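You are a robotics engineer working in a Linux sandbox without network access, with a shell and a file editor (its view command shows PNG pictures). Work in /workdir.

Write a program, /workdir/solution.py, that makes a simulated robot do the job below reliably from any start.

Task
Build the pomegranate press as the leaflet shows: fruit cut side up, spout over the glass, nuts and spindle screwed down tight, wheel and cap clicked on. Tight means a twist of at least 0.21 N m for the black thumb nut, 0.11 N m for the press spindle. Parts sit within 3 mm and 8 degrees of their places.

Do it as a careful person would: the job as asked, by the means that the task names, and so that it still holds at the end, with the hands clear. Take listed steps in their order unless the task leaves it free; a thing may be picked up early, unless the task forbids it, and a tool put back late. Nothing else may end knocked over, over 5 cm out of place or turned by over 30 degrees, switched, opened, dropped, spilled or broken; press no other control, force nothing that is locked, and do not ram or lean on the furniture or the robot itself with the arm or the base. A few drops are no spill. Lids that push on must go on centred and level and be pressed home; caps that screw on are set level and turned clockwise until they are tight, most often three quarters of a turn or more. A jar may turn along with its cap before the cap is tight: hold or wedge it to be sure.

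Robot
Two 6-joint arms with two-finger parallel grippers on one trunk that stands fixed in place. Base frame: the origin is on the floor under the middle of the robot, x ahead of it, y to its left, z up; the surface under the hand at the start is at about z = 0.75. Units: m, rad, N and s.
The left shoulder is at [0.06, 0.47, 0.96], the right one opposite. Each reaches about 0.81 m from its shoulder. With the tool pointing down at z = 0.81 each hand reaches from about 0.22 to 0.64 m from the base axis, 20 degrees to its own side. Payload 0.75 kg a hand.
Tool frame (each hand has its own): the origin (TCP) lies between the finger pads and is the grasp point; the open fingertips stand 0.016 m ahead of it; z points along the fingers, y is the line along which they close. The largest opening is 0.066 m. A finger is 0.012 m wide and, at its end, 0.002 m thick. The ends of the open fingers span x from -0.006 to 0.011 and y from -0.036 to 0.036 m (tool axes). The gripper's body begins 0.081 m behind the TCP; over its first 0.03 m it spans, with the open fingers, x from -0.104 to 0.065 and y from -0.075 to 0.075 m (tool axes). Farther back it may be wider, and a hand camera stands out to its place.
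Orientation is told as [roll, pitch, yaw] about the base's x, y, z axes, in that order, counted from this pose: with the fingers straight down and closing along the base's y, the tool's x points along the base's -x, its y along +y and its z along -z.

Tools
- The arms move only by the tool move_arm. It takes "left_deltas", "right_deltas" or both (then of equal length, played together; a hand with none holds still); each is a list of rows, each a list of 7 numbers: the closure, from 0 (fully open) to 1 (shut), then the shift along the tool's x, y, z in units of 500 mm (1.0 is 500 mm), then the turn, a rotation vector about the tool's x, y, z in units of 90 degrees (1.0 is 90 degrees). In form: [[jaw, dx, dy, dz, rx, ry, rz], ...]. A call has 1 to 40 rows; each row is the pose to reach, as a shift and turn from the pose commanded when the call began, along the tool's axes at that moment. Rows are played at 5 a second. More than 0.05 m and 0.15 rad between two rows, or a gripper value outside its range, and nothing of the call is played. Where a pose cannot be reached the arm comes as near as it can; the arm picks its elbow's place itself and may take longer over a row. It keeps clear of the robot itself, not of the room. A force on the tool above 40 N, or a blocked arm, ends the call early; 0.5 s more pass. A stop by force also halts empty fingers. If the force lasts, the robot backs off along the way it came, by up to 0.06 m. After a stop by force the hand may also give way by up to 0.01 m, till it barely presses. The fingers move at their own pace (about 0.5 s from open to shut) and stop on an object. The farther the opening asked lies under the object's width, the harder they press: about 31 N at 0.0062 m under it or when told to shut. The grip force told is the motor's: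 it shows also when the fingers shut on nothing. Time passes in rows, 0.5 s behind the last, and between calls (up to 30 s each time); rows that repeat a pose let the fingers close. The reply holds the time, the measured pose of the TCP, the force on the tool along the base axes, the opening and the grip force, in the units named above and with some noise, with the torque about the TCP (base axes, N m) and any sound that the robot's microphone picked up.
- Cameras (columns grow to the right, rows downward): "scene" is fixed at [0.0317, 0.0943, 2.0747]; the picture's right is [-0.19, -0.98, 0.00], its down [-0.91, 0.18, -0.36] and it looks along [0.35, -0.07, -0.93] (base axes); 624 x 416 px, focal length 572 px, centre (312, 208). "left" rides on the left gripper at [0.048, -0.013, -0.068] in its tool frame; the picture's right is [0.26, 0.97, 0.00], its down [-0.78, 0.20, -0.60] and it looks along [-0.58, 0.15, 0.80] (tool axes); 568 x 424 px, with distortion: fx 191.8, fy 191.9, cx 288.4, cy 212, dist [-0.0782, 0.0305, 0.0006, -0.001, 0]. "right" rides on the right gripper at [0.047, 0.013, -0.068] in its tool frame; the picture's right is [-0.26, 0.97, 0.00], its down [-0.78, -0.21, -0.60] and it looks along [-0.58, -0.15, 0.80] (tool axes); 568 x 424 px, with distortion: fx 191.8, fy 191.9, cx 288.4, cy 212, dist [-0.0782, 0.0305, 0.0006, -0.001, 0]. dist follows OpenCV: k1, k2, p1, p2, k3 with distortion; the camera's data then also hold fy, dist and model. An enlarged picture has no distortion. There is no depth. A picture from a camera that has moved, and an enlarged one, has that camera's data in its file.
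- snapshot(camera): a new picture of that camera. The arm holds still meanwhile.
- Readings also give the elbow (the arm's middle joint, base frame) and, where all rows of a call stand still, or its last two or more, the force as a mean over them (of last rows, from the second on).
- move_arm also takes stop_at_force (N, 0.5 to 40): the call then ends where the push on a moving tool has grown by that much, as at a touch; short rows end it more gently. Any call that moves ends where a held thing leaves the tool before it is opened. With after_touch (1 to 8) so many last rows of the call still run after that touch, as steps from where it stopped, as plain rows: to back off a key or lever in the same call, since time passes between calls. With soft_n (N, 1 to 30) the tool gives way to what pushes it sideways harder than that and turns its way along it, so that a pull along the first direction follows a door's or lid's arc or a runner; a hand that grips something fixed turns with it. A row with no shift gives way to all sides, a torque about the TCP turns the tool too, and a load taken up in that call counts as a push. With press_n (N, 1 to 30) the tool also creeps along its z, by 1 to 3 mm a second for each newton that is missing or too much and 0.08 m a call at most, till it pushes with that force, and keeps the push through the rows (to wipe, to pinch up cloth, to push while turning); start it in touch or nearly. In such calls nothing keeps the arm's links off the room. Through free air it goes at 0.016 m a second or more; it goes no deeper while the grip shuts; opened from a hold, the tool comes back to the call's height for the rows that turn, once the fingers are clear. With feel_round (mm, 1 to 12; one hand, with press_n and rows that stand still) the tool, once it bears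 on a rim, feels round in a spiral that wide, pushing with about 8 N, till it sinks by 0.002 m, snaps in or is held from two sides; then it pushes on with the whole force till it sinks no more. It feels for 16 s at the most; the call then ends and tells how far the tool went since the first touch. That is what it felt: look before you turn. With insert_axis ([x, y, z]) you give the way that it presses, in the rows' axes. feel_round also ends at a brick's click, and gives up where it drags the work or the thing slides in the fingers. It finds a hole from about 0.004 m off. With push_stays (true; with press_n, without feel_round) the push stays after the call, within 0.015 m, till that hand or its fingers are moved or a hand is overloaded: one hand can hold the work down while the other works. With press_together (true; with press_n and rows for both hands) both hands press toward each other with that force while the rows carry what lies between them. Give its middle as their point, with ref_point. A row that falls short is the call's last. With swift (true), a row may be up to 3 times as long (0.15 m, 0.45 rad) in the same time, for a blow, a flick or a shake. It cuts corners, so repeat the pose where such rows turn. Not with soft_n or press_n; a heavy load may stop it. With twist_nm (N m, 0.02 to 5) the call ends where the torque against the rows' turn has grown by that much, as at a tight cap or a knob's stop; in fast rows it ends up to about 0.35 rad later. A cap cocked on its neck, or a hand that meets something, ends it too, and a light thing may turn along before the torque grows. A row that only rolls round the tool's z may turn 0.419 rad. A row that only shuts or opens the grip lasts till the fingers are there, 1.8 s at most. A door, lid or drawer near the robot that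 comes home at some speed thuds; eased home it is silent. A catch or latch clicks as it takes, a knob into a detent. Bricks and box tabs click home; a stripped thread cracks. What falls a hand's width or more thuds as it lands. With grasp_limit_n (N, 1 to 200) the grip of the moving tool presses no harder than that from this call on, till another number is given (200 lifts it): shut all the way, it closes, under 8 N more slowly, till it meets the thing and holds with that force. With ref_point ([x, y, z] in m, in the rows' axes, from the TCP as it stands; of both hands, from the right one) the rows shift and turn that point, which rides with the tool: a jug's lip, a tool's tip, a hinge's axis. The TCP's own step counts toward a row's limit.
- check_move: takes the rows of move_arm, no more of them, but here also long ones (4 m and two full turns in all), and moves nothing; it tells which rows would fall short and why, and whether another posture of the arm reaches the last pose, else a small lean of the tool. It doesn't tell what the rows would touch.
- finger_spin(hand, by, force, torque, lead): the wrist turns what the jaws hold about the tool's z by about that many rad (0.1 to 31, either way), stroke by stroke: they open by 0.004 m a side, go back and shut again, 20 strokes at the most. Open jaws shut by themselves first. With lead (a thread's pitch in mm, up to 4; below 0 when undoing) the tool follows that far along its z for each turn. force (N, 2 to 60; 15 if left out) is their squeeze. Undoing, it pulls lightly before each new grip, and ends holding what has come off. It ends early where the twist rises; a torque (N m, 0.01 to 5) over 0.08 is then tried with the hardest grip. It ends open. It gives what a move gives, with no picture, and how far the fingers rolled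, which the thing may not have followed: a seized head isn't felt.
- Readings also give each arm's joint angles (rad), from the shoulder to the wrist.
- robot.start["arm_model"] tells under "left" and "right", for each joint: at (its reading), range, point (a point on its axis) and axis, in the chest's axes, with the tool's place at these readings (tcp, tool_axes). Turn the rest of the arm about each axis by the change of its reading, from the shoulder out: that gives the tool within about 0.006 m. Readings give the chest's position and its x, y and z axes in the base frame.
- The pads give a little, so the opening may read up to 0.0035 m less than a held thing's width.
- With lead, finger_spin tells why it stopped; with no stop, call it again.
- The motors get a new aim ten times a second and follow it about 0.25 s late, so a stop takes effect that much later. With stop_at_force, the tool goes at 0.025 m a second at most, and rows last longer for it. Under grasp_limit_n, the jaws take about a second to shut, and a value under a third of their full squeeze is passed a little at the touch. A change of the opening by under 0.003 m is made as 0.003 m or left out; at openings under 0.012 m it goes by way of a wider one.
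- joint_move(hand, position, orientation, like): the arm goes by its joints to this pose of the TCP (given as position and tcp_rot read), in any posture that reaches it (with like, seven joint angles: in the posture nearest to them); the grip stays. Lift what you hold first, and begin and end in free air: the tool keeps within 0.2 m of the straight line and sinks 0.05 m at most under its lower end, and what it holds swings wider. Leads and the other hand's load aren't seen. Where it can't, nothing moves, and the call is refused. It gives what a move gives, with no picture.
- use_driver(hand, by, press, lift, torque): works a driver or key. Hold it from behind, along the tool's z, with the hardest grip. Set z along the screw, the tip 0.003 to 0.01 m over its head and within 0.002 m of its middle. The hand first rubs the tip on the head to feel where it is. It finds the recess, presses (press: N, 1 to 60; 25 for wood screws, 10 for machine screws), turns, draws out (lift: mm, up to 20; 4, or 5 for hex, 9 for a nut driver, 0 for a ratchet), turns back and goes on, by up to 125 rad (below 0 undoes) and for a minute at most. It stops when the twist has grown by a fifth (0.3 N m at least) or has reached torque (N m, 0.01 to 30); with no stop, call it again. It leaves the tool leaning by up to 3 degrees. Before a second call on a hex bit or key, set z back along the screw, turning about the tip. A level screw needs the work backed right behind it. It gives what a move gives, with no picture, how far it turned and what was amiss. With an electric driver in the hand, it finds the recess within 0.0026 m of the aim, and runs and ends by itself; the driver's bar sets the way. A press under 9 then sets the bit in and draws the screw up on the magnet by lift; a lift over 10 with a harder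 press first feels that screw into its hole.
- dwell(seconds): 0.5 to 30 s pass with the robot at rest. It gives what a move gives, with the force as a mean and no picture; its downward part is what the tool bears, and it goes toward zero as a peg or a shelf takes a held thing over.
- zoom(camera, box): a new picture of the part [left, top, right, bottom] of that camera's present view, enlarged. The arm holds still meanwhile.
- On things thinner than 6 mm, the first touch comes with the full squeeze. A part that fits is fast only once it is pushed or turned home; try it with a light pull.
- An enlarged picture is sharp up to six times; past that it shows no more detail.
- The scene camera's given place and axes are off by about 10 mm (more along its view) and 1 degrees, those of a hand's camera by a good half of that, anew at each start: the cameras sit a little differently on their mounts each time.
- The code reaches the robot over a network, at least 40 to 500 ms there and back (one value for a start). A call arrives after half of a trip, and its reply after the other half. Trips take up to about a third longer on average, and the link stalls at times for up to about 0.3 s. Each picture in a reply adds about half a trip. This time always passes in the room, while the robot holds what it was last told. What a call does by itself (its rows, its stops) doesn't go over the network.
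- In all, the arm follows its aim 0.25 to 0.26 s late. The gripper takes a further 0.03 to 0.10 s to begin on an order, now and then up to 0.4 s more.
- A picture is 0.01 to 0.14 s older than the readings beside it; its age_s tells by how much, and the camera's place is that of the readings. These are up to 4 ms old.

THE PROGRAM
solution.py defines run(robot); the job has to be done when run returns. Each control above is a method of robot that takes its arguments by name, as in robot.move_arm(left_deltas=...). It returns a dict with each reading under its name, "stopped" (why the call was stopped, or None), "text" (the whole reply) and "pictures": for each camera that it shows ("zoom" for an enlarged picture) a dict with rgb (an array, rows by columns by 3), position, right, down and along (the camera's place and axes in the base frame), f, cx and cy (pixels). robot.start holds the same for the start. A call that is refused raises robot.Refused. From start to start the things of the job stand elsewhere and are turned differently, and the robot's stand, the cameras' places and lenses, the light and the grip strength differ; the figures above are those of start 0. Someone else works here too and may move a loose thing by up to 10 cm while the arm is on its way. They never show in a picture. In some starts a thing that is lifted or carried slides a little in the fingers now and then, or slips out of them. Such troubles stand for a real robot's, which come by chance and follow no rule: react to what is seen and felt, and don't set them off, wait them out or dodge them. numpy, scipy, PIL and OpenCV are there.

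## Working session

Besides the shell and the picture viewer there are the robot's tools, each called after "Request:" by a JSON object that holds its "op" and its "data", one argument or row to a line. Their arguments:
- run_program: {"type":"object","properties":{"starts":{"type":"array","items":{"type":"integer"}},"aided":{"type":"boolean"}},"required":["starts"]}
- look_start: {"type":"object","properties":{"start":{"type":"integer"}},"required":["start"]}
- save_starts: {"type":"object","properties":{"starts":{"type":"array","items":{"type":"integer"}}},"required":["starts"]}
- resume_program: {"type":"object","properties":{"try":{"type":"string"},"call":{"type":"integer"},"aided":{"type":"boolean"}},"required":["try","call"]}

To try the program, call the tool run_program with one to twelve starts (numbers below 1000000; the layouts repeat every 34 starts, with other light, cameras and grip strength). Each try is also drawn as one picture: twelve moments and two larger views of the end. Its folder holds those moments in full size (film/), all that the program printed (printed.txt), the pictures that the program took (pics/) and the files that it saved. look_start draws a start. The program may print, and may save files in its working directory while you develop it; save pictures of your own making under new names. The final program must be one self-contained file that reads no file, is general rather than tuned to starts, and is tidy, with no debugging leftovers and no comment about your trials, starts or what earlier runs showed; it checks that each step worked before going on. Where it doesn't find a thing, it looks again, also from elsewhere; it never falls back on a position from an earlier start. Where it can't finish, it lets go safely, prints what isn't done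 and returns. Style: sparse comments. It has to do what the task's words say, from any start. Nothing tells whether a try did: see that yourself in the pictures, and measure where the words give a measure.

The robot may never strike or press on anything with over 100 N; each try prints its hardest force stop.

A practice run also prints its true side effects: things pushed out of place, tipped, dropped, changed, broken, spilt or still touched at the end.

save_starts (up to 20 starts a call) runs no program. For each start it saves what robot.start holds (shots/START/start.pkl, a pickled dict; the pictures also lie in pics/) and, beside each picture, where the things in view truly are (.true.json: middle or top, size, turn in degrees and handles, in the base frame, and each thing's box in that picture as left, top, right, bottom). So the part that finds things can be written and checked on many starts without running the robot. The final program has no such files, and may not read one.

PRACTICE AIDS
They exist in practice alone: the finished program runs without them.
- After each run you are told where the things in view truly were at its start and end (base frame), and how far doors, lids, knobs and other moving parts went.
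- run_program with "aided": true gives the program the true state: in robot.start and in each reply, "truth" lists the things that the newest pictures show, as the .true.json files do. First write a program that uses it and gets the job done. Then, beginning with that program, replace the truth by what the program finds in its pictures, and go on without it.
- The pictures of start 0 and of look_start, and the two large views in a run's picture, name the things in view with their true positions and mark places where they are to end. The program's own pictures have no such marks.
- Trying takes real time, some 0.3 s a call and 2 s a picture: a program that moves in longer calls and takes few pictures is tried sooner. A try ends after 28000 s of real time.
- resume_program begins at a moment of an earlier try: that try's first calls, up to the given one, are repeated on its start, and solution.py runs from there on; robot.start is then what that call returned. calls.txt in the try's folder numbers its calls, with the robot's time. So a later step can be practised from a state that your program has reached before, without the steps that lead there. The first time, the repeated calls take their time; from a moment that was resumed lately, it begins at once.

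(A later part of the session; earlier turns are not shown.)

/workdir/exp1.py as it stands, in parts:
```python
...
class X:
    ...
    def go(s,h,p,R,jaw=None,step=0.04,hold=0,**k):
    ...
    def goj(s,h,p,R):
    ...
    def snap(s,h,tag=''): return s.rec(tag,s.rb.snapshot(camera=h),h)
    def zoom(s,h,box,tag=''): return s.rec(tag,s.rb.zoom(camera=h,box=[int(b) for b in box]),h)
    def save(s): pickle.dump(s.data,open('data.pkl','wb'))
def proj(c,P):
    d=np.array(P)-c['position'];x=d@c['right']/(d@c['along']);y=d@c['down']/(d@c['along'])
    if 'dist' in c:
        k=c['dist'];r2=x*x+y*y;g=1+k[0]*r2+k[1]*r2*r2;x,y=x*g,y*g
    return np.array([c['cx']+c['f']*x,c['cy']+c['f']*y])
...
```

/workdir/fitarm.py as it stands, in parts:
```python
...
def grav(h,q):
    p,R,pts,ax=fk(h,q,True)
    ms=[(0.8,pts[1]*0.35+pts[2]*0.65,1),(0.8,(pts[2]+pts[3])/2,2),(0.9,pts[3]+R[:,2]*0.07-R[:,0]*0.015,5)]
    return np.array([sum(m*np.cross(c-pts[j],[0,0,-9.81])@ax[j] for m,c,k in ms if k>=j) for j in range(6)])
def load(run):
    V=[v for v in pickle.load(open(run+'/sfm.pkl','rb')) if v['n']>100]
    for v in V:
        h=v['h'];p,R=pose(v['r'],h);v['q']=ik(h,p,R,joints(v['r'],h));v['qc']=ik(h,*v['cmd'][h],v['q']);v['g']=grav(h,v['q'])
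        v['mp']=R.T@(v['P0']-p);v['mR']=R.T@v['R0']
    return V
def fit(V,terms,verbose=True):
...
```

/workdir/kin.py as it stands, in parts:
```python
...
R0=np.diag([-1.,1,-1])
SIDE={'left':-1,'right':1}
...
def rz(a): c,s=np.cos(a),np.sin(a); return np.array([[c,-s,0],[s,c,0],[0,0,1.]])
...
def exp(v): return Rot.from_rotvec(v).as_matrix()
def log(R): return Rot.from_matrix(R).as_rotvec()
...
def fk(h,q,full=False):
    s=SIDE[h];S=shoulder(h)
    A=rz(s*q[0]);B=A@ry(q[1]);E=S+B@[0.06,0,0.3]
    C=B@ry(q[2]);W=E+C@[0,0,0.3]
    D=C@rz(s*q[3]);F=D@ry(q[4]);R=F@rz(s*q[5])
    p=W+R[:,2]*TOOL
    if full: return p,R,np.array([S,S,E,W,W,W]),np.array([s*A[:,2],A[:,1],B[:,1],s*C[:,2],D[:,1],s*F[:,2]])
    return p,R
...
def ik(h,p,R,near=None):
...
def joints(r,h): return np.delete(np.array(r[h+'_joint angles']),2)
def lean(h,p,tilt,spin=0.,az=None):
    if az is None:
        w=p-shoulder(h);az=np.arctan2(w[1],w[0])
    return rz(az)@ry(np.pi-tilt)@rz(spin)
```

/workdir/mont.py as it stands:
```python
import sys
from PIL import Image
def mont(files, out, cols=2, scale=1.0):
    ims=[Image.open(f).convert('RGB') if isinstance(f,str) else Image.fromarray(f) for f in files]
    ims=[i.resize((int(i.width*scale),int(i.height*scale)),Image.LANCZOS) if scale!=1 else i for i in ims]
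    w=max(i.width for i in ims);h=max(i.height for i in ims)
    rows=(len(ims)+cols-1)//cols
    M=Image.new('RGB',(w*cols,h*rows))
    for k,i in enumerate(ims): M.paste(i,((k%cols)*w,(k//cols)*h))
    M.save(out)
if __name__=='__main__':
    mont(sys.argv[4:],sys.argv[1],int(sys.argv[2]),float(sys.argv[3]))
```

View /workdir/v/a.png

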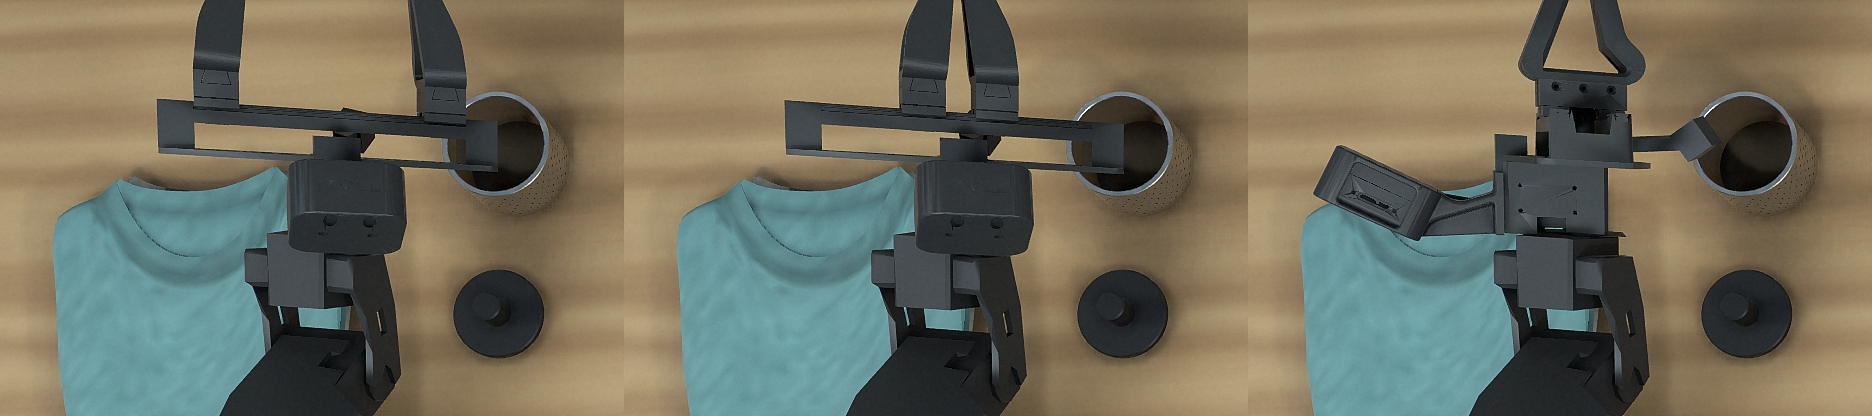

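View /workdir/v/b.png

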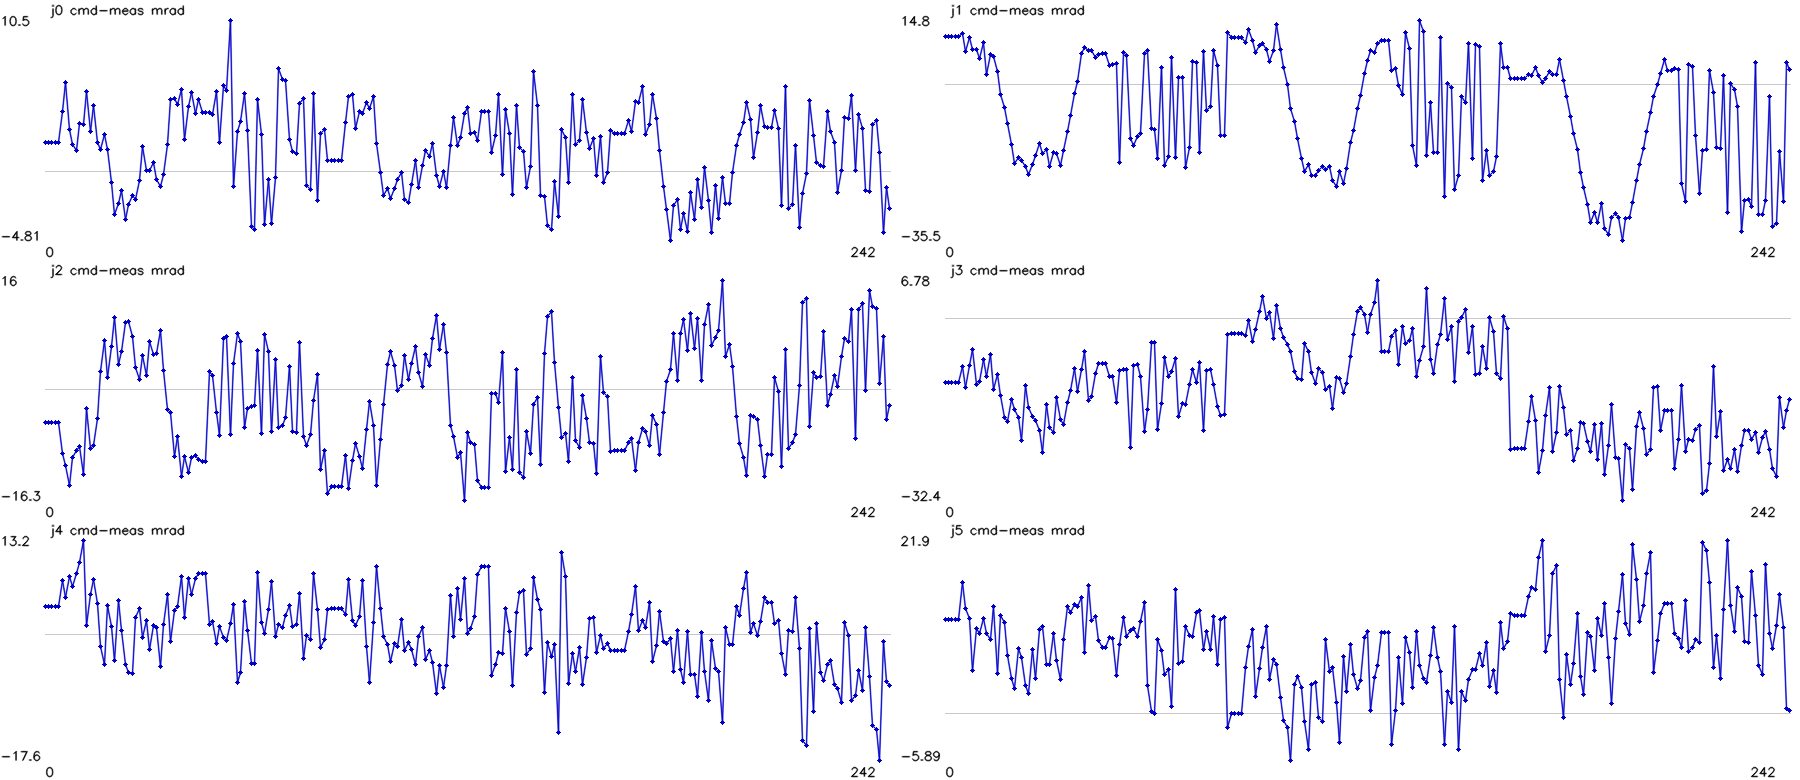

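```bash
cd /workdir; python3 - <<'EOF'
import pickle,numpy as np
from kin import *
np.set_printoptions(precision=1,suppress=True,linewidth=200)
L=pickle.load(open('runs/007_start14/fric.pkl','rb'));C=np.array([l[1] for l in L]);M=np.array([l[2] for l in L])
for j in range(6):
    s=np.linspace(0.6,3.5,3000)*1e-3;a=np.abs(np.exp(2j*np.pi*M[:,j][:,None]/s).mean(0));print(j,'%.3f %.2f'%(s[a.argmax()]*1e3,a.max()))
for i in range(0,46):
    p,R=fk('left',M[i]);P,Q=fk('left',C[i])
    print(i,(C[i]-C[0])*1e3,(M[i]-M[0])*1e3,'cart',(P-p)*1e3,np.array(L[i][3]))
EOF
```

```text
0 2.468 0.22
1 1.933 0.18
2 0.713 0.20
3 2.691 0.23
4 1.326 0.18
5 0.629 0.15
0 [0. 0. 0. 0. 0. 0.] [0. 0. 0. 0. 0. 0.] cart [ 0.8  1.  -2.9] [ 0.2 -0.4  3.1]
1 [0. 0. 0. 0. 0. 0.] [0. 0. 0. 0. 0. 0.] cart [ 0.8  1.  -2.9] [ 0.5 -0.8  1.9]
2 [0. 0. 0. 0. 0. 0.] [0. 0. 0. 0. 0. 0.] cart [ 0.8  1.  -2.9] [ 0.9 -0.6  2.4]
3 [0. 0. 0. 0. 0. 0.] [0. 0. 0. 0. 0. 0.] cart [ 0.8  1.  -2.9] [ 0.6 -0.2  2.3]
4 [0. 0. 0. 0. 0. 0.] [0. 0. 0. 0. 0. 0.] cart [ 0.8  1.  -2.9] [0.7 0.  2.5]
5 [ 2.   4.  -5.2  4.   4.   4. ] [-0.2  3.3 -0.6  1.1  0.3 -0.7] cart [ 0.9 -0.5 -1.9] [-2.1  1.1  0. ]
6 [  4.    8.  -10.4   8.    8.    8. ] [-0.2 11.3 -4.1  9.   6.7  6.6] cart [ 2.  -1.2  0. ] [-5.9  3.3 -0.7]
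7 [  6.   12.  -15.6  12.   12.   12. ] [ 5.1 12.3 -6.3  9.   7.8 11.9] cart [ 2.5 -0.8 -0.4] [-5.1  3.8  0.2]
8 [  8.   16.  -20.8  16.   16.   16. ] [  8.2  19.  -15.6  10.2  13.2  22.5] cart [ 1.6 -0.5 -0.4] [-4.9  2.6  0.2]
9 [ 10.  20. -26.  20.  20.  20.] [ 10.6  23.  -21.9  20.4  15.4  21.2] cart [ 1.5  1.  -0.8] [-5.1  2.4  0.1]
10 [ 12.   24.  -31.2  24.   24.   24. ] [ 10.6  29.1 -27.7  23.9  17.8  25.7] cart [ 0.7  0.4 -0.1] [-4.6  3.4 -1.2]
11 [ 14.   28.  -36.4  28.   28.   28. ] [ 12.7  29.3 -28.8  23.9  18.6  27.8] cart [ 0.9 -0.5 -0.5] [-4.9  3.3 -0.1]
12 [ 16.   32.  -41.6  32.   32.   32. ] [ 12.4  40.7 -43.6  31.   34.7  33.8] cart [ 0.4 -0.5 -0.2] [-5.6  2.8 -1.6]
13 [ 18.   36.  -46.8  36.   36.   36. ] [ 17.2  40.2 -42.9  31.1  34.3  38.6] cart [ 1.3 -0.6 -0.4] [-5.5  3.2  0. ]
14 [ 20.  40. -52.  40.  40.  40.] [ 17.4  44.5 -48.6  41.3  36.2  38.3] cart [ 0.9  0.1 -0.4] [-4.9  2.4 -0.6]
15 [ 18.   36.  -46.8  36.   36.   36. ] [ 18.   44.1 -47.4  34.6  35.6  42.8] cart [ 0.8  0.7 -0.1] [-3.4  2.1 -0.3]
16 [ 16.   32.  -41.6  32.   32.   32. ] [ 16.5  45.3 -49.2  34.3  37.6  31.5] cart [0.5 1.9 0.1] [-0.6  0.2  0.8]
17 [ 14.   28.  -36.4  28.   28.   28. ] [ 13.4  44.3 -48.5  34.2  36.   28.4] cart [-0.2  2.5  0. ] [ 1.2 -2.2 -0.1]
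18 [ 12.   24.  -31.2  24.   24.   24. ] [ 12.5  43.9 -37.9  31.   23.8  28.5] cart [0.4 2.8 2.9] [ 4.6 -2.3  0.6]
19 [ 10.  20. -26.  20.  20.  20.] [ 12.8  44.6 -37.1  23.1  22.7  27.4] cart [-0.   3.3  3.5] [ 5.1 -2.2  0.5]
20 [  8.   16.  -20.8  16.   16.   16. ] [ 13.1  45.  -36.3  20.8  23.6  24.7] cart [0.3 4.4 4.1] [ 4.7 -4.   0.3]
21 [  6.   12.  -15.6  12.   12.   12. ] [ 10.2  39.5 -24.1  18.3  11.2  15.7] cart [0.8 4.1 5.3] [ 6.3 -3.4 -1.5]
22 [  4.    8.  -10.4   8.    8.    8. ] [  7.3  36.3 -20.8  18.3  11.2  12.9] cart [1.1 4.3 5.1] [ 6.1 -4.2 -1.4]
23 [ 2.   4.  -5.2  4.   4.   4. ] [  7.4  33.8 -20.    4.5  12.1  12.4] cart [0.3 3.7 4.6] [ 5.5 -4.1 -0.8]
24 [0. 0. 0. 0. 0. 0.] [  4.4  31.6 -14.9   4.5   9.2   9.3] cart [0.7 3.8 5.2] [ 7.1 -3.2 -1.4]
25 [-2.  -4.   5.2 -4.  -4.  -4. ] [ 1.7 25.1 -7.4  2.1  5.3 -0.2] cart [1.3 3.5 4.8] [ 6.6 -3.6 -1.2]
26 [-4.  -8.  10.4 -8.  -8.  -8. ] [-0.  19.2  2.3 -1.2 -6.5 -0.5] cart [1.3 3.8 5.3] [ 6.3 -3.9 -1. ]
27 [ -6.  -12.   15.6 -12.  -12.  -12. ] [ -3.4  12.5   9.3  -3.4 -11.8 -10.8] cart [1.3 3.5 4.7] [ 6.8 -2.9 -0.4]
28 [ -8.  -16.   20.8 -16.  -16.  -16. ] [ -7.7  10.8  11.   -3.4 -11.7 -15.2] cart [1.  3.4 4.7] [ 6.2 -3.6 -1.3]
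29 [-10. -20.  26. -20. -20. -20.] [ -8.    5.8  19.1 -16.  -18.  -14.3] cart [1.  2.5 5. ] [ 6.8 -3.7 -0.9]
30 [-12.  -24.   31.2 -24.  -24.  -24. ] [-10.1   5.7  19.2 -16.  -18.1 -18.3] cart [0.7 3.4 5.2] [ 4.8 -3.3 -1. ]
31 [-14.  -28.   36.4 -28.  -28.  -28. ] [-12.6  -1.5  26.4 -19.1 -25.3 -26.3] cart [0.5 3.4 4.5] [ 6.4 -2.  -0.9]
32 [-16.  -32.   41.6 -32.  -32.  -32. ] [-13.4  -5.2  31.5 -29.3 -29.1 -26.9] cart [0.3 2.8 4.6] [ 6.6 -3.2 -0.7]
33 [-18.  -36.   46.8 -36.  -36.  -36. ] [-15.   -6.5  33.3 -29.4 -27.6 -28.4] cart [0.7 3.5 4.7] [ 5.2 -1.6 -1.3]
34 [-20. -40.  52. -40. -40. -40.] [-17.8 -13.9  44.4 -32.5 -37.6 -37.5] cart [1.2 3.1 5. ] [ 6.2 -3.8 -1.3]
35 [-18.  -36.   46.8 -36.  -36.  -36. ] [-17.9 -14.3  44.9 -32.5 -37.7 -37.6] cart [1.4 1.4 4.8] [ 5.  -1.8 -2.3]
36 [-16.  -32.   41.6 -32.  -32.  -32. ] [-19.  -14.   40.1 -30.5 -27.1 -32.9] cart [ 1.9 -0.5  3.6] [-2.3  1.5 -2.3]
37 [-14.  -28.   36.4 -28.  -28.  -28. ] [-17.1 -14.9  41.5 -30.5 -27.4 -29.9] cart [ 2.5 -1.6  3.4] [-0.7  0.9 -2.6]
38 [-12.  -24.   31.2 -24.  -24.  -24. ] [-14.6 -13.7  33.2 -22.3 -24.  -25.7] cart [ 1.7 -0.2  1.6] [-2.5  0.9  0.4]
39 [-10. -20.  26. -20. -20. -20.] [-13.7 -16.1  34.  -22.3 -24.3 -22.8] cart [ 1.9 -1.5  0.7] [-4.2  2.2 -1. ]
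40 [ -8.  -16.   20.8 -16.  -16.  -16. ] [ -8.2 -13.6  25.8 -21.4 -14.5 -11.8] cart [ 2.3 -0.9 -0.6] [-5.2  2.2 -0.4]
41 [ -6.  -12.   15.6 -12.  -12.  -12. ] [ -8.5  -8.9  22.9  -8.8 -16.  -16.3] cart [ 2.3 -0.2  0.2] [-4.8  2.6 -0.7]
42 [-4.  -8.  10.4 -8.  -8.  -8. ] [-7.5 -4.8 15.6 -5.6 -9.8 -7.9] cart [ 1.9 -0.5 -0.3] [-5.   2.3 -0.2]
43 [-2.  -4.   5.2 -4.  -4.  -4. ] [-4.   0.9 10.1 -5.6 -8.  -4.3] cart [ 1.4 -0.5  0.2] [-4.2  3.3 -0.5]
44 [0. 0. 0. 0. 0. 0.] [-3.   4.1  5.5 -3.4 -4.6  2.6] cart [ 1.1 -1.1  0.1] [-4.7  1.4 -1.5]
45 [0. 0. 0. 0. 0. 0.] [-2.1  3.9  5.7 -3.4 -4.7  3.6] cart [ 1.3 -0.8  0.1] [-4.4  1.4 -0.2]
```

```bash
cd /workdir; cat > t.py <<'EOF'
from fitarm import *
Q=[]
for s in (0,7,14):
    V=load(f'runs/005_start{s}')
    M={h:(np.mean([v['mp'] for v in V if v['h']==h],0),Rot.from_matrix([v['mR'] for v in V if v['h']==h]).mean().as_matrix()) for h in SIDE}
    for h in SIDE: print(h,M[h][0]*1e3,log(M[h][1]).round(5).tolist(),np.std([v['mp'] for v in V if v['h']==h],0)*1e3)
    qa=np.array([v['q'] for v in V]);qb=np.array([joints(v['r'],v['h']) for v in V])
    qc=[]
    for v in V:
        R=v['R0']@M[v['h']][1].T;qc.append(ik(v['h'],v['P0']-R@M[v['h']][0],R,v['q']))
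    qc=np.array(qc);Q.append(qb)
    print('pose-joint',np.mean(qa-qb,0)*1e3,np.std(qa-qb,0)*1e3,'cam-joint',np.std(qc-qb,0)*1e3)
    for n,q in(('pose',qa),('joint',qb),('cam',qc)):
        for v,a in zip(V,q): v['q']=a
        print(n,end=' ');fit(V,['off','sag'],False)
Q=np.concatenate(Q)
for j in range(6):
    s=np.linspace(1.05,3.5,30000)*1e-3;a=np.abs(np.exp(2j*np.pi*Q[:,j][:,None]/s).mean(0));print(j,'%.4f %.2f'%(s[a.argmax()]*1e3,a.max()))
EOF
python3 t.py
```

```text
left [ 47.43 -11.76 -68.34] [-0.54457, -0.41823, 1.26415] [0.16 0.17 0.21]
right [ 47.36  13.26 -68.  ] [-0.44864, -0.58287, 1.75862] [0.13 0.18 0.19]
pose-joint [ 0.07 -1.66  2.5  -0.2  -0.98  0.84] [0.69 0.88 1.33 1.2  1.29 0.94] cam-joint [0.8  0.88 1.26 1.37 1.06 1.44]
pose ['off', 'sag'] rms mm [0.33 0.36 0.49] deg [0.06 0.07 0.05] med [0.22 0.17 0.24 0.21 0.23 0.18]
joint ['off', 'sag'] rms mm [0.41 0.34 0.58] deg [0.07 0.07 0.06] med [0.3  0.19 0.32 0.21 0.2  0.26]
cam ['off', 'sag'] rms mm [0.3  0.34 0.49] deg [0.05 0.07 0.04] med [0.23 0.14 0.27 0.1  0.18 0.08]
left [ 47.45 -11.76 -68.41] [-0.54403, -0.41911, 1.26489] [0.18 0.27 0.24]
right [ 47.4   13.24 -67.96] [-0.44751, -0.58283, 1.75952] [0.18 0.18 0.22]
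pose-joint [-0.05 -1.82  2.5  -0.01 -0.78  0.88] [0.7  0.92 1.4  1.1  1.42 1.16] cam-joint [0.74 1.04 1.54 1.9  1.98 1.85]
pose ['off', 'sag'] rms mm [0.6  0.43 0.61] deg [0.08 0.08 0.09] med [0.34 0.19 0.28 0.25 0.21 0.26]
joint ['off', 'sag'] rms mm [0.58 0.49 0.7 ] deg [0.09 0.08 0.08] med [0.36 0.3  0.38 0.31 0.29 0.24]
cam ['off', 'sag'] rms mm [0.57 0.5  0.56] deg [0.06 0.06 0.05] med [0.34 0.21 0.26 0.21 0.2  0.13]
left [ 47.48 -11.75 -68.36] [-0.54372, -0.41872, 1.26523] [0.13 0.12 0.19]
right [ 47.39  13.25 -67.92] [-0.44842, -0.58265, 1.76032] [0.18 0.18 0.16]
pose-joint [ 0.   -1.84  2.4  -0.06 -0.81  1.01] [0.61 1.09 1.65 1.2  1.5  1.15] cam-joint [0.6  0.91 1.36 1.14 1.45 0.91]
pose ['off', 'sag'] rms mm [0.46 0.32 0.43] deg [0.06 0.08 0.05] med [0.2  0.17 0.22 0.2  0.22 0.19]
joint ['off', 'sag'] rms mm [0.46 0.36 0.5 ] deg [0.06 0.08 0.06] med [0.24 0.2  0.29 0.23 0.26 0.16]
cam ['off', 'sag'] rms mm [0.42 0.27 0.43] deg [0.05 0.08 0.04] med [0.2  0.13 0.23 0.21 0.17 0.11]
0 1.7454 0.47
1 2.3422 0.57
2 2.3416 0.61
3 2.3418 0.52
4 2.3418 0.59
5 1.7453 0.51
```

```bash
cd /workdir; cat > t.py <<'EOF'
from fitarm import *
out={}
for s in (0,7,14):
    V=load(f'runs/005_start{s}')
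    M={h:(np.mean([v['mp'] for v in V if v['h']==h],0),Rot.from_matrix([v['mR'] for v in V if v['h']==h]).mean().as_matrix()) for h in SIDE}
    for v in V:
        R=v['R0']@M[v['h']][1].T;v['q']=ik(v['h'],v['P0']-R@M[v['h']][0],R,v['q'])
    r,x=fit(V,['off','sag'],False)
    out[s]=dict(M=M,x={'left':x[7:25],'right':x[25:]},G=x[:7])
pickle.dump(out,open('cal0.pkl','wb'))
EOF
python3 t.py; cat >> exp1.py <<'EOF'
class Cal0:
    def __init__(s,n):
        s.c=pickle.load(open('/workdir/cal0.pkl','rb'))[n]
    def dq(s,h,q):
        from fitarm import grav
        y=s.c['x'][h];return y[6:12]+y[12:18]*grav(h,q)
    def mount(s,h):
        y=s.c['x'][h];M=s.c['M'][h];return M[0]+y[:3],exp(y[3:6])@M[1]
    def cmd(s,h,p,R):
        q=ik(h,p,R)
        return None if q is None else fk(h,q-s.dq(h,q))
    def tool(s,h,c):
        M=s.c['M'][h];A=np.stack([c['right'],c['down'],c['along']],1);u,_,v=np.linalg.svd(A);R=u@v@M[1].T
        q=ik(h,c['position']-R@M[0],R);return fk(h,q+s.dq(h,q))
    def cam(s,h,c):
        p,R=s.tool(h,c);m=s.mount(h);A=R@m[1]
        return dict(c,position=p+R@m[0],right=A[:,0],down=A[:,1],along=A[:,2])
EOF
cat > solution.py <<'EOF'
import sys; sys.path.insert(0,'/workdir')
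from exp1 import *
def run(robot):
    x=X(robot);T={}
    for t in robot.start['truth']: T.setdefault(t['name'],[]).append(np.array(t['centre']))
    n={0.505:0,0.52:7,0.536:14}[T['red press base'][0][0]];K=Cal0(n)
    park={'right':([0.15,-0.6,1.05],R0),'left':([0.15,0.6,1.05],R0)}
    for h in park: x.goj(h,*park[h])
    def view(h,P,tag,size,views=((0.16,0.3),(0.15,-0.2)),az=None):
        P=np.array(P);m=K.mount(h)
        for dist,tilt in views:
            R=lean(h,P,tilt,0,az) if tilt>-0.1 else lean(h,P,0.35,2.6*SIDE[h],az)
            p=P-R@m[1][:,2]*dist-R@m[0]
            a=K.cmd(h,p,R);b=K.cmd(h,np.r_[p[:2],max(p[2],0.97)]-R[:,2]*[.03,.03,0],R)
            if a is None or b is None: print('no',tag,tilt);continue
            hi=x.cmd[h][0]-x.cmd[h][1][:,2]*[.03,.03,0]
            if hi[2]<0.96: hi[2]=0.97;x.go(h,hi,x.cmd[h][1])
            x.goj(h,*b);x.go(h,*a,hold=2)
            c=x.snap(h,tag+'_w');u=proj(K.cam(h,c),P);w=size/dist*192*0.75
            x.zoom(h,[max(0,u[0]-w),max(0,u[1]-w*.75),min(568,u[0]+w),min(424,u[1]+w*.75)],tag);x.data[-1]['P']=P
    def fingers(h):
        P=np.array([0.42,0.62,0.82]) if h=='left' and 0 else np.array([0.36,-0.15*SIDE[h],0.99])
        hi=x.cmd[h][0].copy();hi[2]=0.99;hi-=x.cmd[h][1][:,2]*[.03,.03,0];x.go(h,hi,x.cmd[h][1])
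        x.goj(h,P,lean(h,P,0.1,0,0.5))
        for jaw in (0,0.4,0.7,1):
            x.go(h,*x.cmd[h],jaw=jaw,hold=3);x.snap(h,'fin_w');x.zoom(h,[130,90,430,315],'fin')
        x.go(h,*x.cmd[h],jaw=0,hold=2)
    if n==14:
        for k,s in [('small juice glass',.06),('pomegranate half',.06),('steel juice pan',.13),('perforated press basket',.08),('black press plate',.065),('white drain disc',.065)]:
            view('left',T[k][0],k,s)
        b=T['red press base'][0];Rb=rz(np.radians(-95))
        view('left',b+Rb@[0,-0.055,-0.083],'ring',0.07,((0.2,0.1),))
        view('left',b+Rb@[0,0.025,-0.025],'ped',0.125,((0.24,0.45),(0.27,-0.2)))
    fingers('left');x.goj('left',*park['left'])
    if n==14:
        view('right',T['small steel strainer'][0],'strainer',0.055);view('right',T['black thumb nut'][0],'nut',0.045)
        view('right',T['red crossbar'][0],'bar',0.17,((0.2,0.1),),az=0);view('right',T['red crossbar'][0],'bush',0.04,((0.16,0.1),),az=0)
        view('right',T['brass washer'][1],'washer',0.04,((0.2,0.2),),az=0);view('right',T['brass washer'][1]+[.02,0,0],'rack',0.2,((0.28,0.05),),az=0)
        view('right',T['brass washer'][1]+[.015,-.055,0.01],'holder',0.05,((0.16,0.2),),az=0)
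    if n==0:
        view('right',[0.31,-0.29,0.76],'wheel',0.075);view('right',[0.33,0.03,0.757],'cap',0.04,((0.16,0.3),))
    fingers('right');x.goj('right',*park['right'])
    if n==14:
        h='left';x.goj(h,[0.4,0.3,1.05],lean(h,np.array([0.4,0.3,1]),0.))
        c=x.snap('scene')
        P=np.array([0.62,0.35,1.05]);v=P-[0.05,0,0]-c['position'];v/=np.linalg.norm(v)
        z=np.array([1.,0,0]);z-=v*(z@v);z/=np.linalg.norm(z)
        for k,(xx,jaw) in enumerate(((v,1),(np.cross(v,z),1))):
            R=np.stack([xx,np.cross(z,xx),z],1)
            x.jaw[h]=jaw;x.goj(h,*K.cmd(h,P,R));x.r=robot.dwell(seconds=1)
            u=proj(c,P-z*0.05);w=c['f']*0.2
            x.zoom('scene',[u[0]-w,u[1]-w/1.5,u[0]+w,u[1]+w/1.5],'g')
            u=proj(c,P-z*0.3);w=c['f']*0.42
            x.zoom('scene',[u[0]-w,u[1]-w/1.5,u[0]+w,u[1]+w/1.5],'g')
    x.save()
EOF
```

```text
['off', 'sag'] rms mm [0.3  0.34 0.49] deg [0.05 0.07 0.04] med [0.23 0.14 0.27 0.1  0.18 0.08]
['off', 'sag'] rms mm [0.57 0.5  0.56] deg [0.06 0.06 0.05] med [0.34 0.21 0.26 0.21 0.2  0.13]
['off', 'sag'] rms mm [0.42 0.27 0.43] deg [0.05 0.08 0.04] med [0.2  0.13 0.23 0.21 0.17 0.11]
```

Request:
{"op": "run_program", "data": {
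  "starts": [0,7,14],
  "aided": true
}}

```text
start 0: the program ran to its end; ended at 66 s after 50 calls; force stops 0; side effects: none; picture: runs/008_start0/film.png
truly, at the start (base frame, m): red press base middle [0.505, 0.005, 0.846], turned -95.0 degrees; small juice glass middle [0.382, 0.265, 0.771], turned 33.0 degrees; small steel strainer middle [0.345, -0.037, 0.761], turned 24.0 degrees; steel juice pan middle [0.503, 0.194, 0.76], turned -165.0 degrees; white drain disc middle [0.73, 0.274, 0.754], turned 107.0 degrees; pomegranate half middle [0.371, 0.162, 0.763], turned 133.0 degrees; perforated press basket middle [0.358, 0.353, 0.775], turned -76.0 degrees; black press plate middle [0.496, 0.364, 0.765], turned 66.0 degrees; red crossbar middle [0.399, -0.231, 0.763], turned -78.0 degrees; press column middle [0.527, -0.154, 0.83], turned -89.0 degrees; brass washer middle [0.474, -0.17, 0.77], turned -89.0 degrees; press column middle [0.528, -0.209, 0.83], turned -89.0 degrees; brass washer middle [0.475, -0.23, 0.77], turned -89.0 degrees; black thumb nut middle [0.609, -0.141, 0.758], turned -152.0 degrees; black thumb nut middle [0.312, -0.152, 0.758], turned 76.0 degrees; press spindle middle [0.618, -0.278, 0.762], turned 153.0 degrees
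truly, at the end (base frame, m): red press base middle [0.505, 0.005, 0.846], turned -95.0 degrees; small juice glass middle [0.382, 0.265, 0.771], turned 33.0 degrees; small steel strainer middle [0.345, -0.037, 0.761], turned 24.0 degrees; steel juice pan middle [0.503, 0.194, 0.76], turned -165.0 degrees; white drain disc middle [0.73, 0.274, 0.754], turned 107.0 degrees; pomegranate half middle [0.371, 0.162, 0.763], turned 133.0 degrees; perforated press basket middle [0.358, 0.353, 0.775], turned -76.0 degrees; black press plate middle [0.496, 0.364, 0.765], turned 66.0 degrees; red crossbar middle [0.399, -0.231, 0.763], turned -78.0 degrees; press column middle [0.527, -0.154, 0.83], turned -89.0 degrees; brass washer middle [0.474, -0.17, 0.77], turned -89.0 degrees; press column middle [0.528, -0.209, 0.83], turned -89.0 degrees; brass washer middle [0.475, -0.23, 0.77], turned -89.0 degrees; black thumb nut middle [0.609, -0.141, 0.758], turned -152.0 degrees; black thumb nut middle [0.312, -0.152, 0.758], turned 76.0 degrees; press spindle middle [0.618, -0.278, 0.762], turned 153.0 degrees

start 7: the program ran to its end; ended at 63 s after 35 calls; force stops 0; side effects: none; picture: runs/008_start7/film.png
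truly, at the start (base frame, m): red press base middle [0.52, -0.002, 0.846], turned -100.0 degrees; small juice glass middle [0.301, 0.086, 0.771], turned -47.0 degrees; small steel strainer middle [0.323, 0.193, 0.761], turned 118.0 degrees; steel juice pan middle [0.567, 0.191, 0.76], turned -84.0 degrees; white drain disc middle [0.475, 0.332, 0.754], turned 150.0 degrees; pomegranate half middle [0.431, 0.174, 0.763], turned 177.0 degrees; perforated press basket middle [0.631, 0.346, 0.775], turned -38.0 degrees; black press plate middle [0.33, 0.294, 0.765], turned -58.0 degrees; red crossbar middle [0.437, -0.22, 0.763], turned -74.0 degrees; press column middle [0.593, -0.172, 0.83], turned -75.0 degrees; brass washer middle [0.545, -0.2, 0.77], turned -75.0 degrees; press column middle [0.607, -0.225, 0.83], turned -75.0 degrees; brass washer middle [0.561, -0.258, 0.77], turned -75.0 degrees; black thumb nut middle [0.33, -0.038, 0.758], turned 44.0 degrees; black thumb nut middle [0.322, -0.218, 0.758], turned -102.0 degrees; press spindle middle [0.683, -0.321, 0.766], turned -14.0 degrees
truly, at the end (base frame, m): red press base middle [0.52, -0.002, 0.846], turned -100.0 degrees; small juice glass middle [0.301, 0.086, 0.771], turned -47.0 degrees; small steel strainer middle [0.323, 0.193, 0.761], turned 118.0 degrees; steel juice pan middle [0.567, 0.191, 0.76], turned -84.0 degrees; white drain disc middle [0.475, 0.332, 0.754], turned 150.0 degrees; pomegranate half middle [0.431, 0.174, 0.763], turned 177.0 degrees; perforated press basket middle [0.631, 0.346, 0.775], turned -38.0 degrees; black press plate middle [0.33, 0.294, 0.765], turned -58.0 degrees; red crossbar middle [0.437, -0.22, 0.763], turned -74.0 degrees; press column middle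 [0.593, -0.172, 0.83], turned -75.0 degrees; brass washer middle [0.545, -0.2, 0.77], turned -75.0 degrees; press column middle [0.607, -0.225, 0.83], turned -75.0 degrees; brass washer middle [0.561, -0.258, 0.77], turned -75.0 degrees; black thumb nut middle [0.33, -0.038, 0.758], turned 44.0 degrees; black thumb nut middle [0.322, -0.218, 0.758], turned -102.0 degrees; press spindle middle [0.683, -0.321, 0.766], turned -14.0 degrees

start 14: the program crashed; ended at 243 s after 156 calls; force stops 0; side effects: none; picture: runs/008_start14/film.png
truly, at the start (base frame, m): red press base middle [0.536, -0.002, 0.846], turned -95.0 degrees; small juice glass middle [0.381, 0.086, 0.771], turned -56.0 degrees; small steel strainer middle [0.342, -0.023, 0.761], turned 73.0 degrees; steel juice pan middle [0.543, 0.205, 0.76], turned -82.0 degrees; white drain disc middle [0.313, 0.176, 0.754], turned 91.0 degrees; pomegranate half middle [0.328, 0.357, 0.763], turned -114.0 degrees; perforated press basket middle [0.601, 0.342, 0.775], turned -169.0 degrees; black press plate middle [0.502, 0.357, 0.765], turned 13.0 degrees; red crossbar middle [0.418, -0.233, 0.763], turned -90.0 degrees; press column middle [0.536, -0.18, 0.83], turned -92.0 degrees; brass washer middle [0.483, -0.194, 0.77], turned -92.0 degrees; press column middle [0.535, -0.235, 0.83], turned -92.0 degrees; brass washer middle [0.481, -0.254, 0.77], turned -92.0 degrees; black thumb nut middle [0.358, -0.193, 0.758], turned 117.0 degrees; black thumb nut middle [0.299, -0.203, 0.758], turned 178.0 degrees; press spindle middle [0.65, -0.168, 0.762], turned 142.0 degrees
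truly, at the end (base frame, m): red press base middle [0.536, -0.002, 0.846], turned -95.0 degrees; small juice glass middle [0.381, 0.086, 0.771], turned -56.0 degrees; small steel strainer middle [0.342, -0.023, 0.761], turned 73.0 degrees; steel juice pan middle [0.543, 0.205, 0.76], turned -82.0 degrees; white drain disc middle [0.313, 0.176, 0.754], turned 91.0 degrees; pomegranate half middle [0.328, 0.357, 0.763], turned -114.0 degrees; perforated press basket middle [0.601, 0.342, 0.775], turned -169.0 degrees; black press plate middle [0.502, 0.357, 0.765], turned 13.0 degrees; red crossbar middle [0.418, -0.233, 0.763], turned -90.0 degrees; press column middle [0.536, -0.18, 0.83], turned -92.0 degrees; brass washer middle [0.483, -0.194, 0.77], turned -92.0 degrees; press column middle [0.535, -0.235, 0.83], turned -92.0 degrees; brass washer middle [0.481, -0.254, 0.77], turned -92.0 degrees; black thumb nut middle [0.358, -0.193, 0.758], turned 117.0 degrees; black thumb nut middle [0.299, -0.203, 0.758], turned 178.0 degrees; press spindle middle [0.65, -0.168, 0.762], turned 142.0 degrees
no ped -0.2
Traceback (most recent call last):
  File "solution.py", line 54, in run
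    x.zoom('scene',[u[0]-w,u[1]-w/1.5,u[0]+w,u[1]+w/1.5],'g')
    ~~~~~~^^^^^^^^^^^^^^^^^^^^^^^^^^^^^^^^^^^^^^^^^^^^^^^^^^^
  File "/workdir/exp1.py", line 39, in zoom
    def zoom(s,h,box,tag=''): return s.rec(tag,s.rb.zoom(camera=h,box=[int(b) for b in box]),h)
                                               ~~~~~~~~~^^^^^^^^^^^^^^^^^^^^^^^^^^^^^^^^^^^^
Refused: -48 is not a number from 0 to 624
```

```bash
cd /workdir; cat > ld.py <<'EOF'
import glob,json,numpy as np
from PIL import Image
def load(f):
    c={k:(np.array(v) if isinstance(v,list) else v) for k,v in json.load(open(f[:-4]+'.json')).items()};c['rgb']=np.array(Image.open(f).convert('RGB'));c['file']=f;return c
def pics(run): return [load(f) for f in sorted(glob.glob(run+'/pics/*.png'))]
EOF
ls runs/008_start14/pics/*.png | sed 's/.*\///' | tr '\n' ' '; python3 - <<'EOF'
import pickle
from mont import mont
from ld import *
Z=[]
for s in (0,7):
    D=pickle.load(open(f'runs/008_start{s}/data.pkl','rb'))
    F=[d for d in D if d['tag'].startswith('fin')]
    Z+=[F[i]['pic']['rgb'] for i in ((0,1,5,7) if s==0 else (8,9,13,15))]
    print([d['r'][d['h']+'_grip_width'] for d in F])
mont(Z+[pics('runs/008_start14')[-1]['rgb']],'v/a.png',3)
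EOF
```

```text
000_left.png 000_right.png 000_scene.png 008_left.png 009_zoom.png 014_left.png 015_zoom.png 020_left.png 021_zoom.png 026_left.png 027_zoom.png 032_left.png 033_zoom.png 038_left.png 039_zoom.png 044_left.png 045_zoom.png 050_left.png 051_zoom.png 056_left.png 057_zoom.png 062_left.png 063_zoom.png 069_left.png 070_zoom.png 076_left.png 077_zoom.png 082_left.png 083_zoom.png 088_left.png 089_zoom.png 093_left.png 094_zoom.png 097_left.png 098_zoom.png 100_left.png 101_zoom.png 103_left.png 104_zoom.png 112_right.png 113_zoom.png 118_right.png 119_zoom.png 124_right.png 125_zoom.png 129_right.png 131_zoom.png 135_right.png 136_zoom.png 141_right.png 142_zoom.png 146_right.png 147_zoom.png 152_right.png 153_zoom.png 157_right.png 158_zoom.png 163_right.png 164_zoom.png 166_right.png 167_zoom.png 169_right.png 170_zoom.png 172_right.png 173_zoom.png 178_scene.png 181_zoom.png [0.0661, 0.0661, 0.0399, 0.0399, 0.0201, 0.0201, 0.0, 0.0, 0.0661, 0.0661, 0.0399, 0.0399, 0.0201, 0.0201, 0.0, 0.0]
[0.0659, 0.0659, 0.04, 0.04, 0.02, 0.02, 0.0, 0.0, 0.0659, 0.0659, 0.04, 0.04, 0.02, 0.02, 0.0, 0.0]
```

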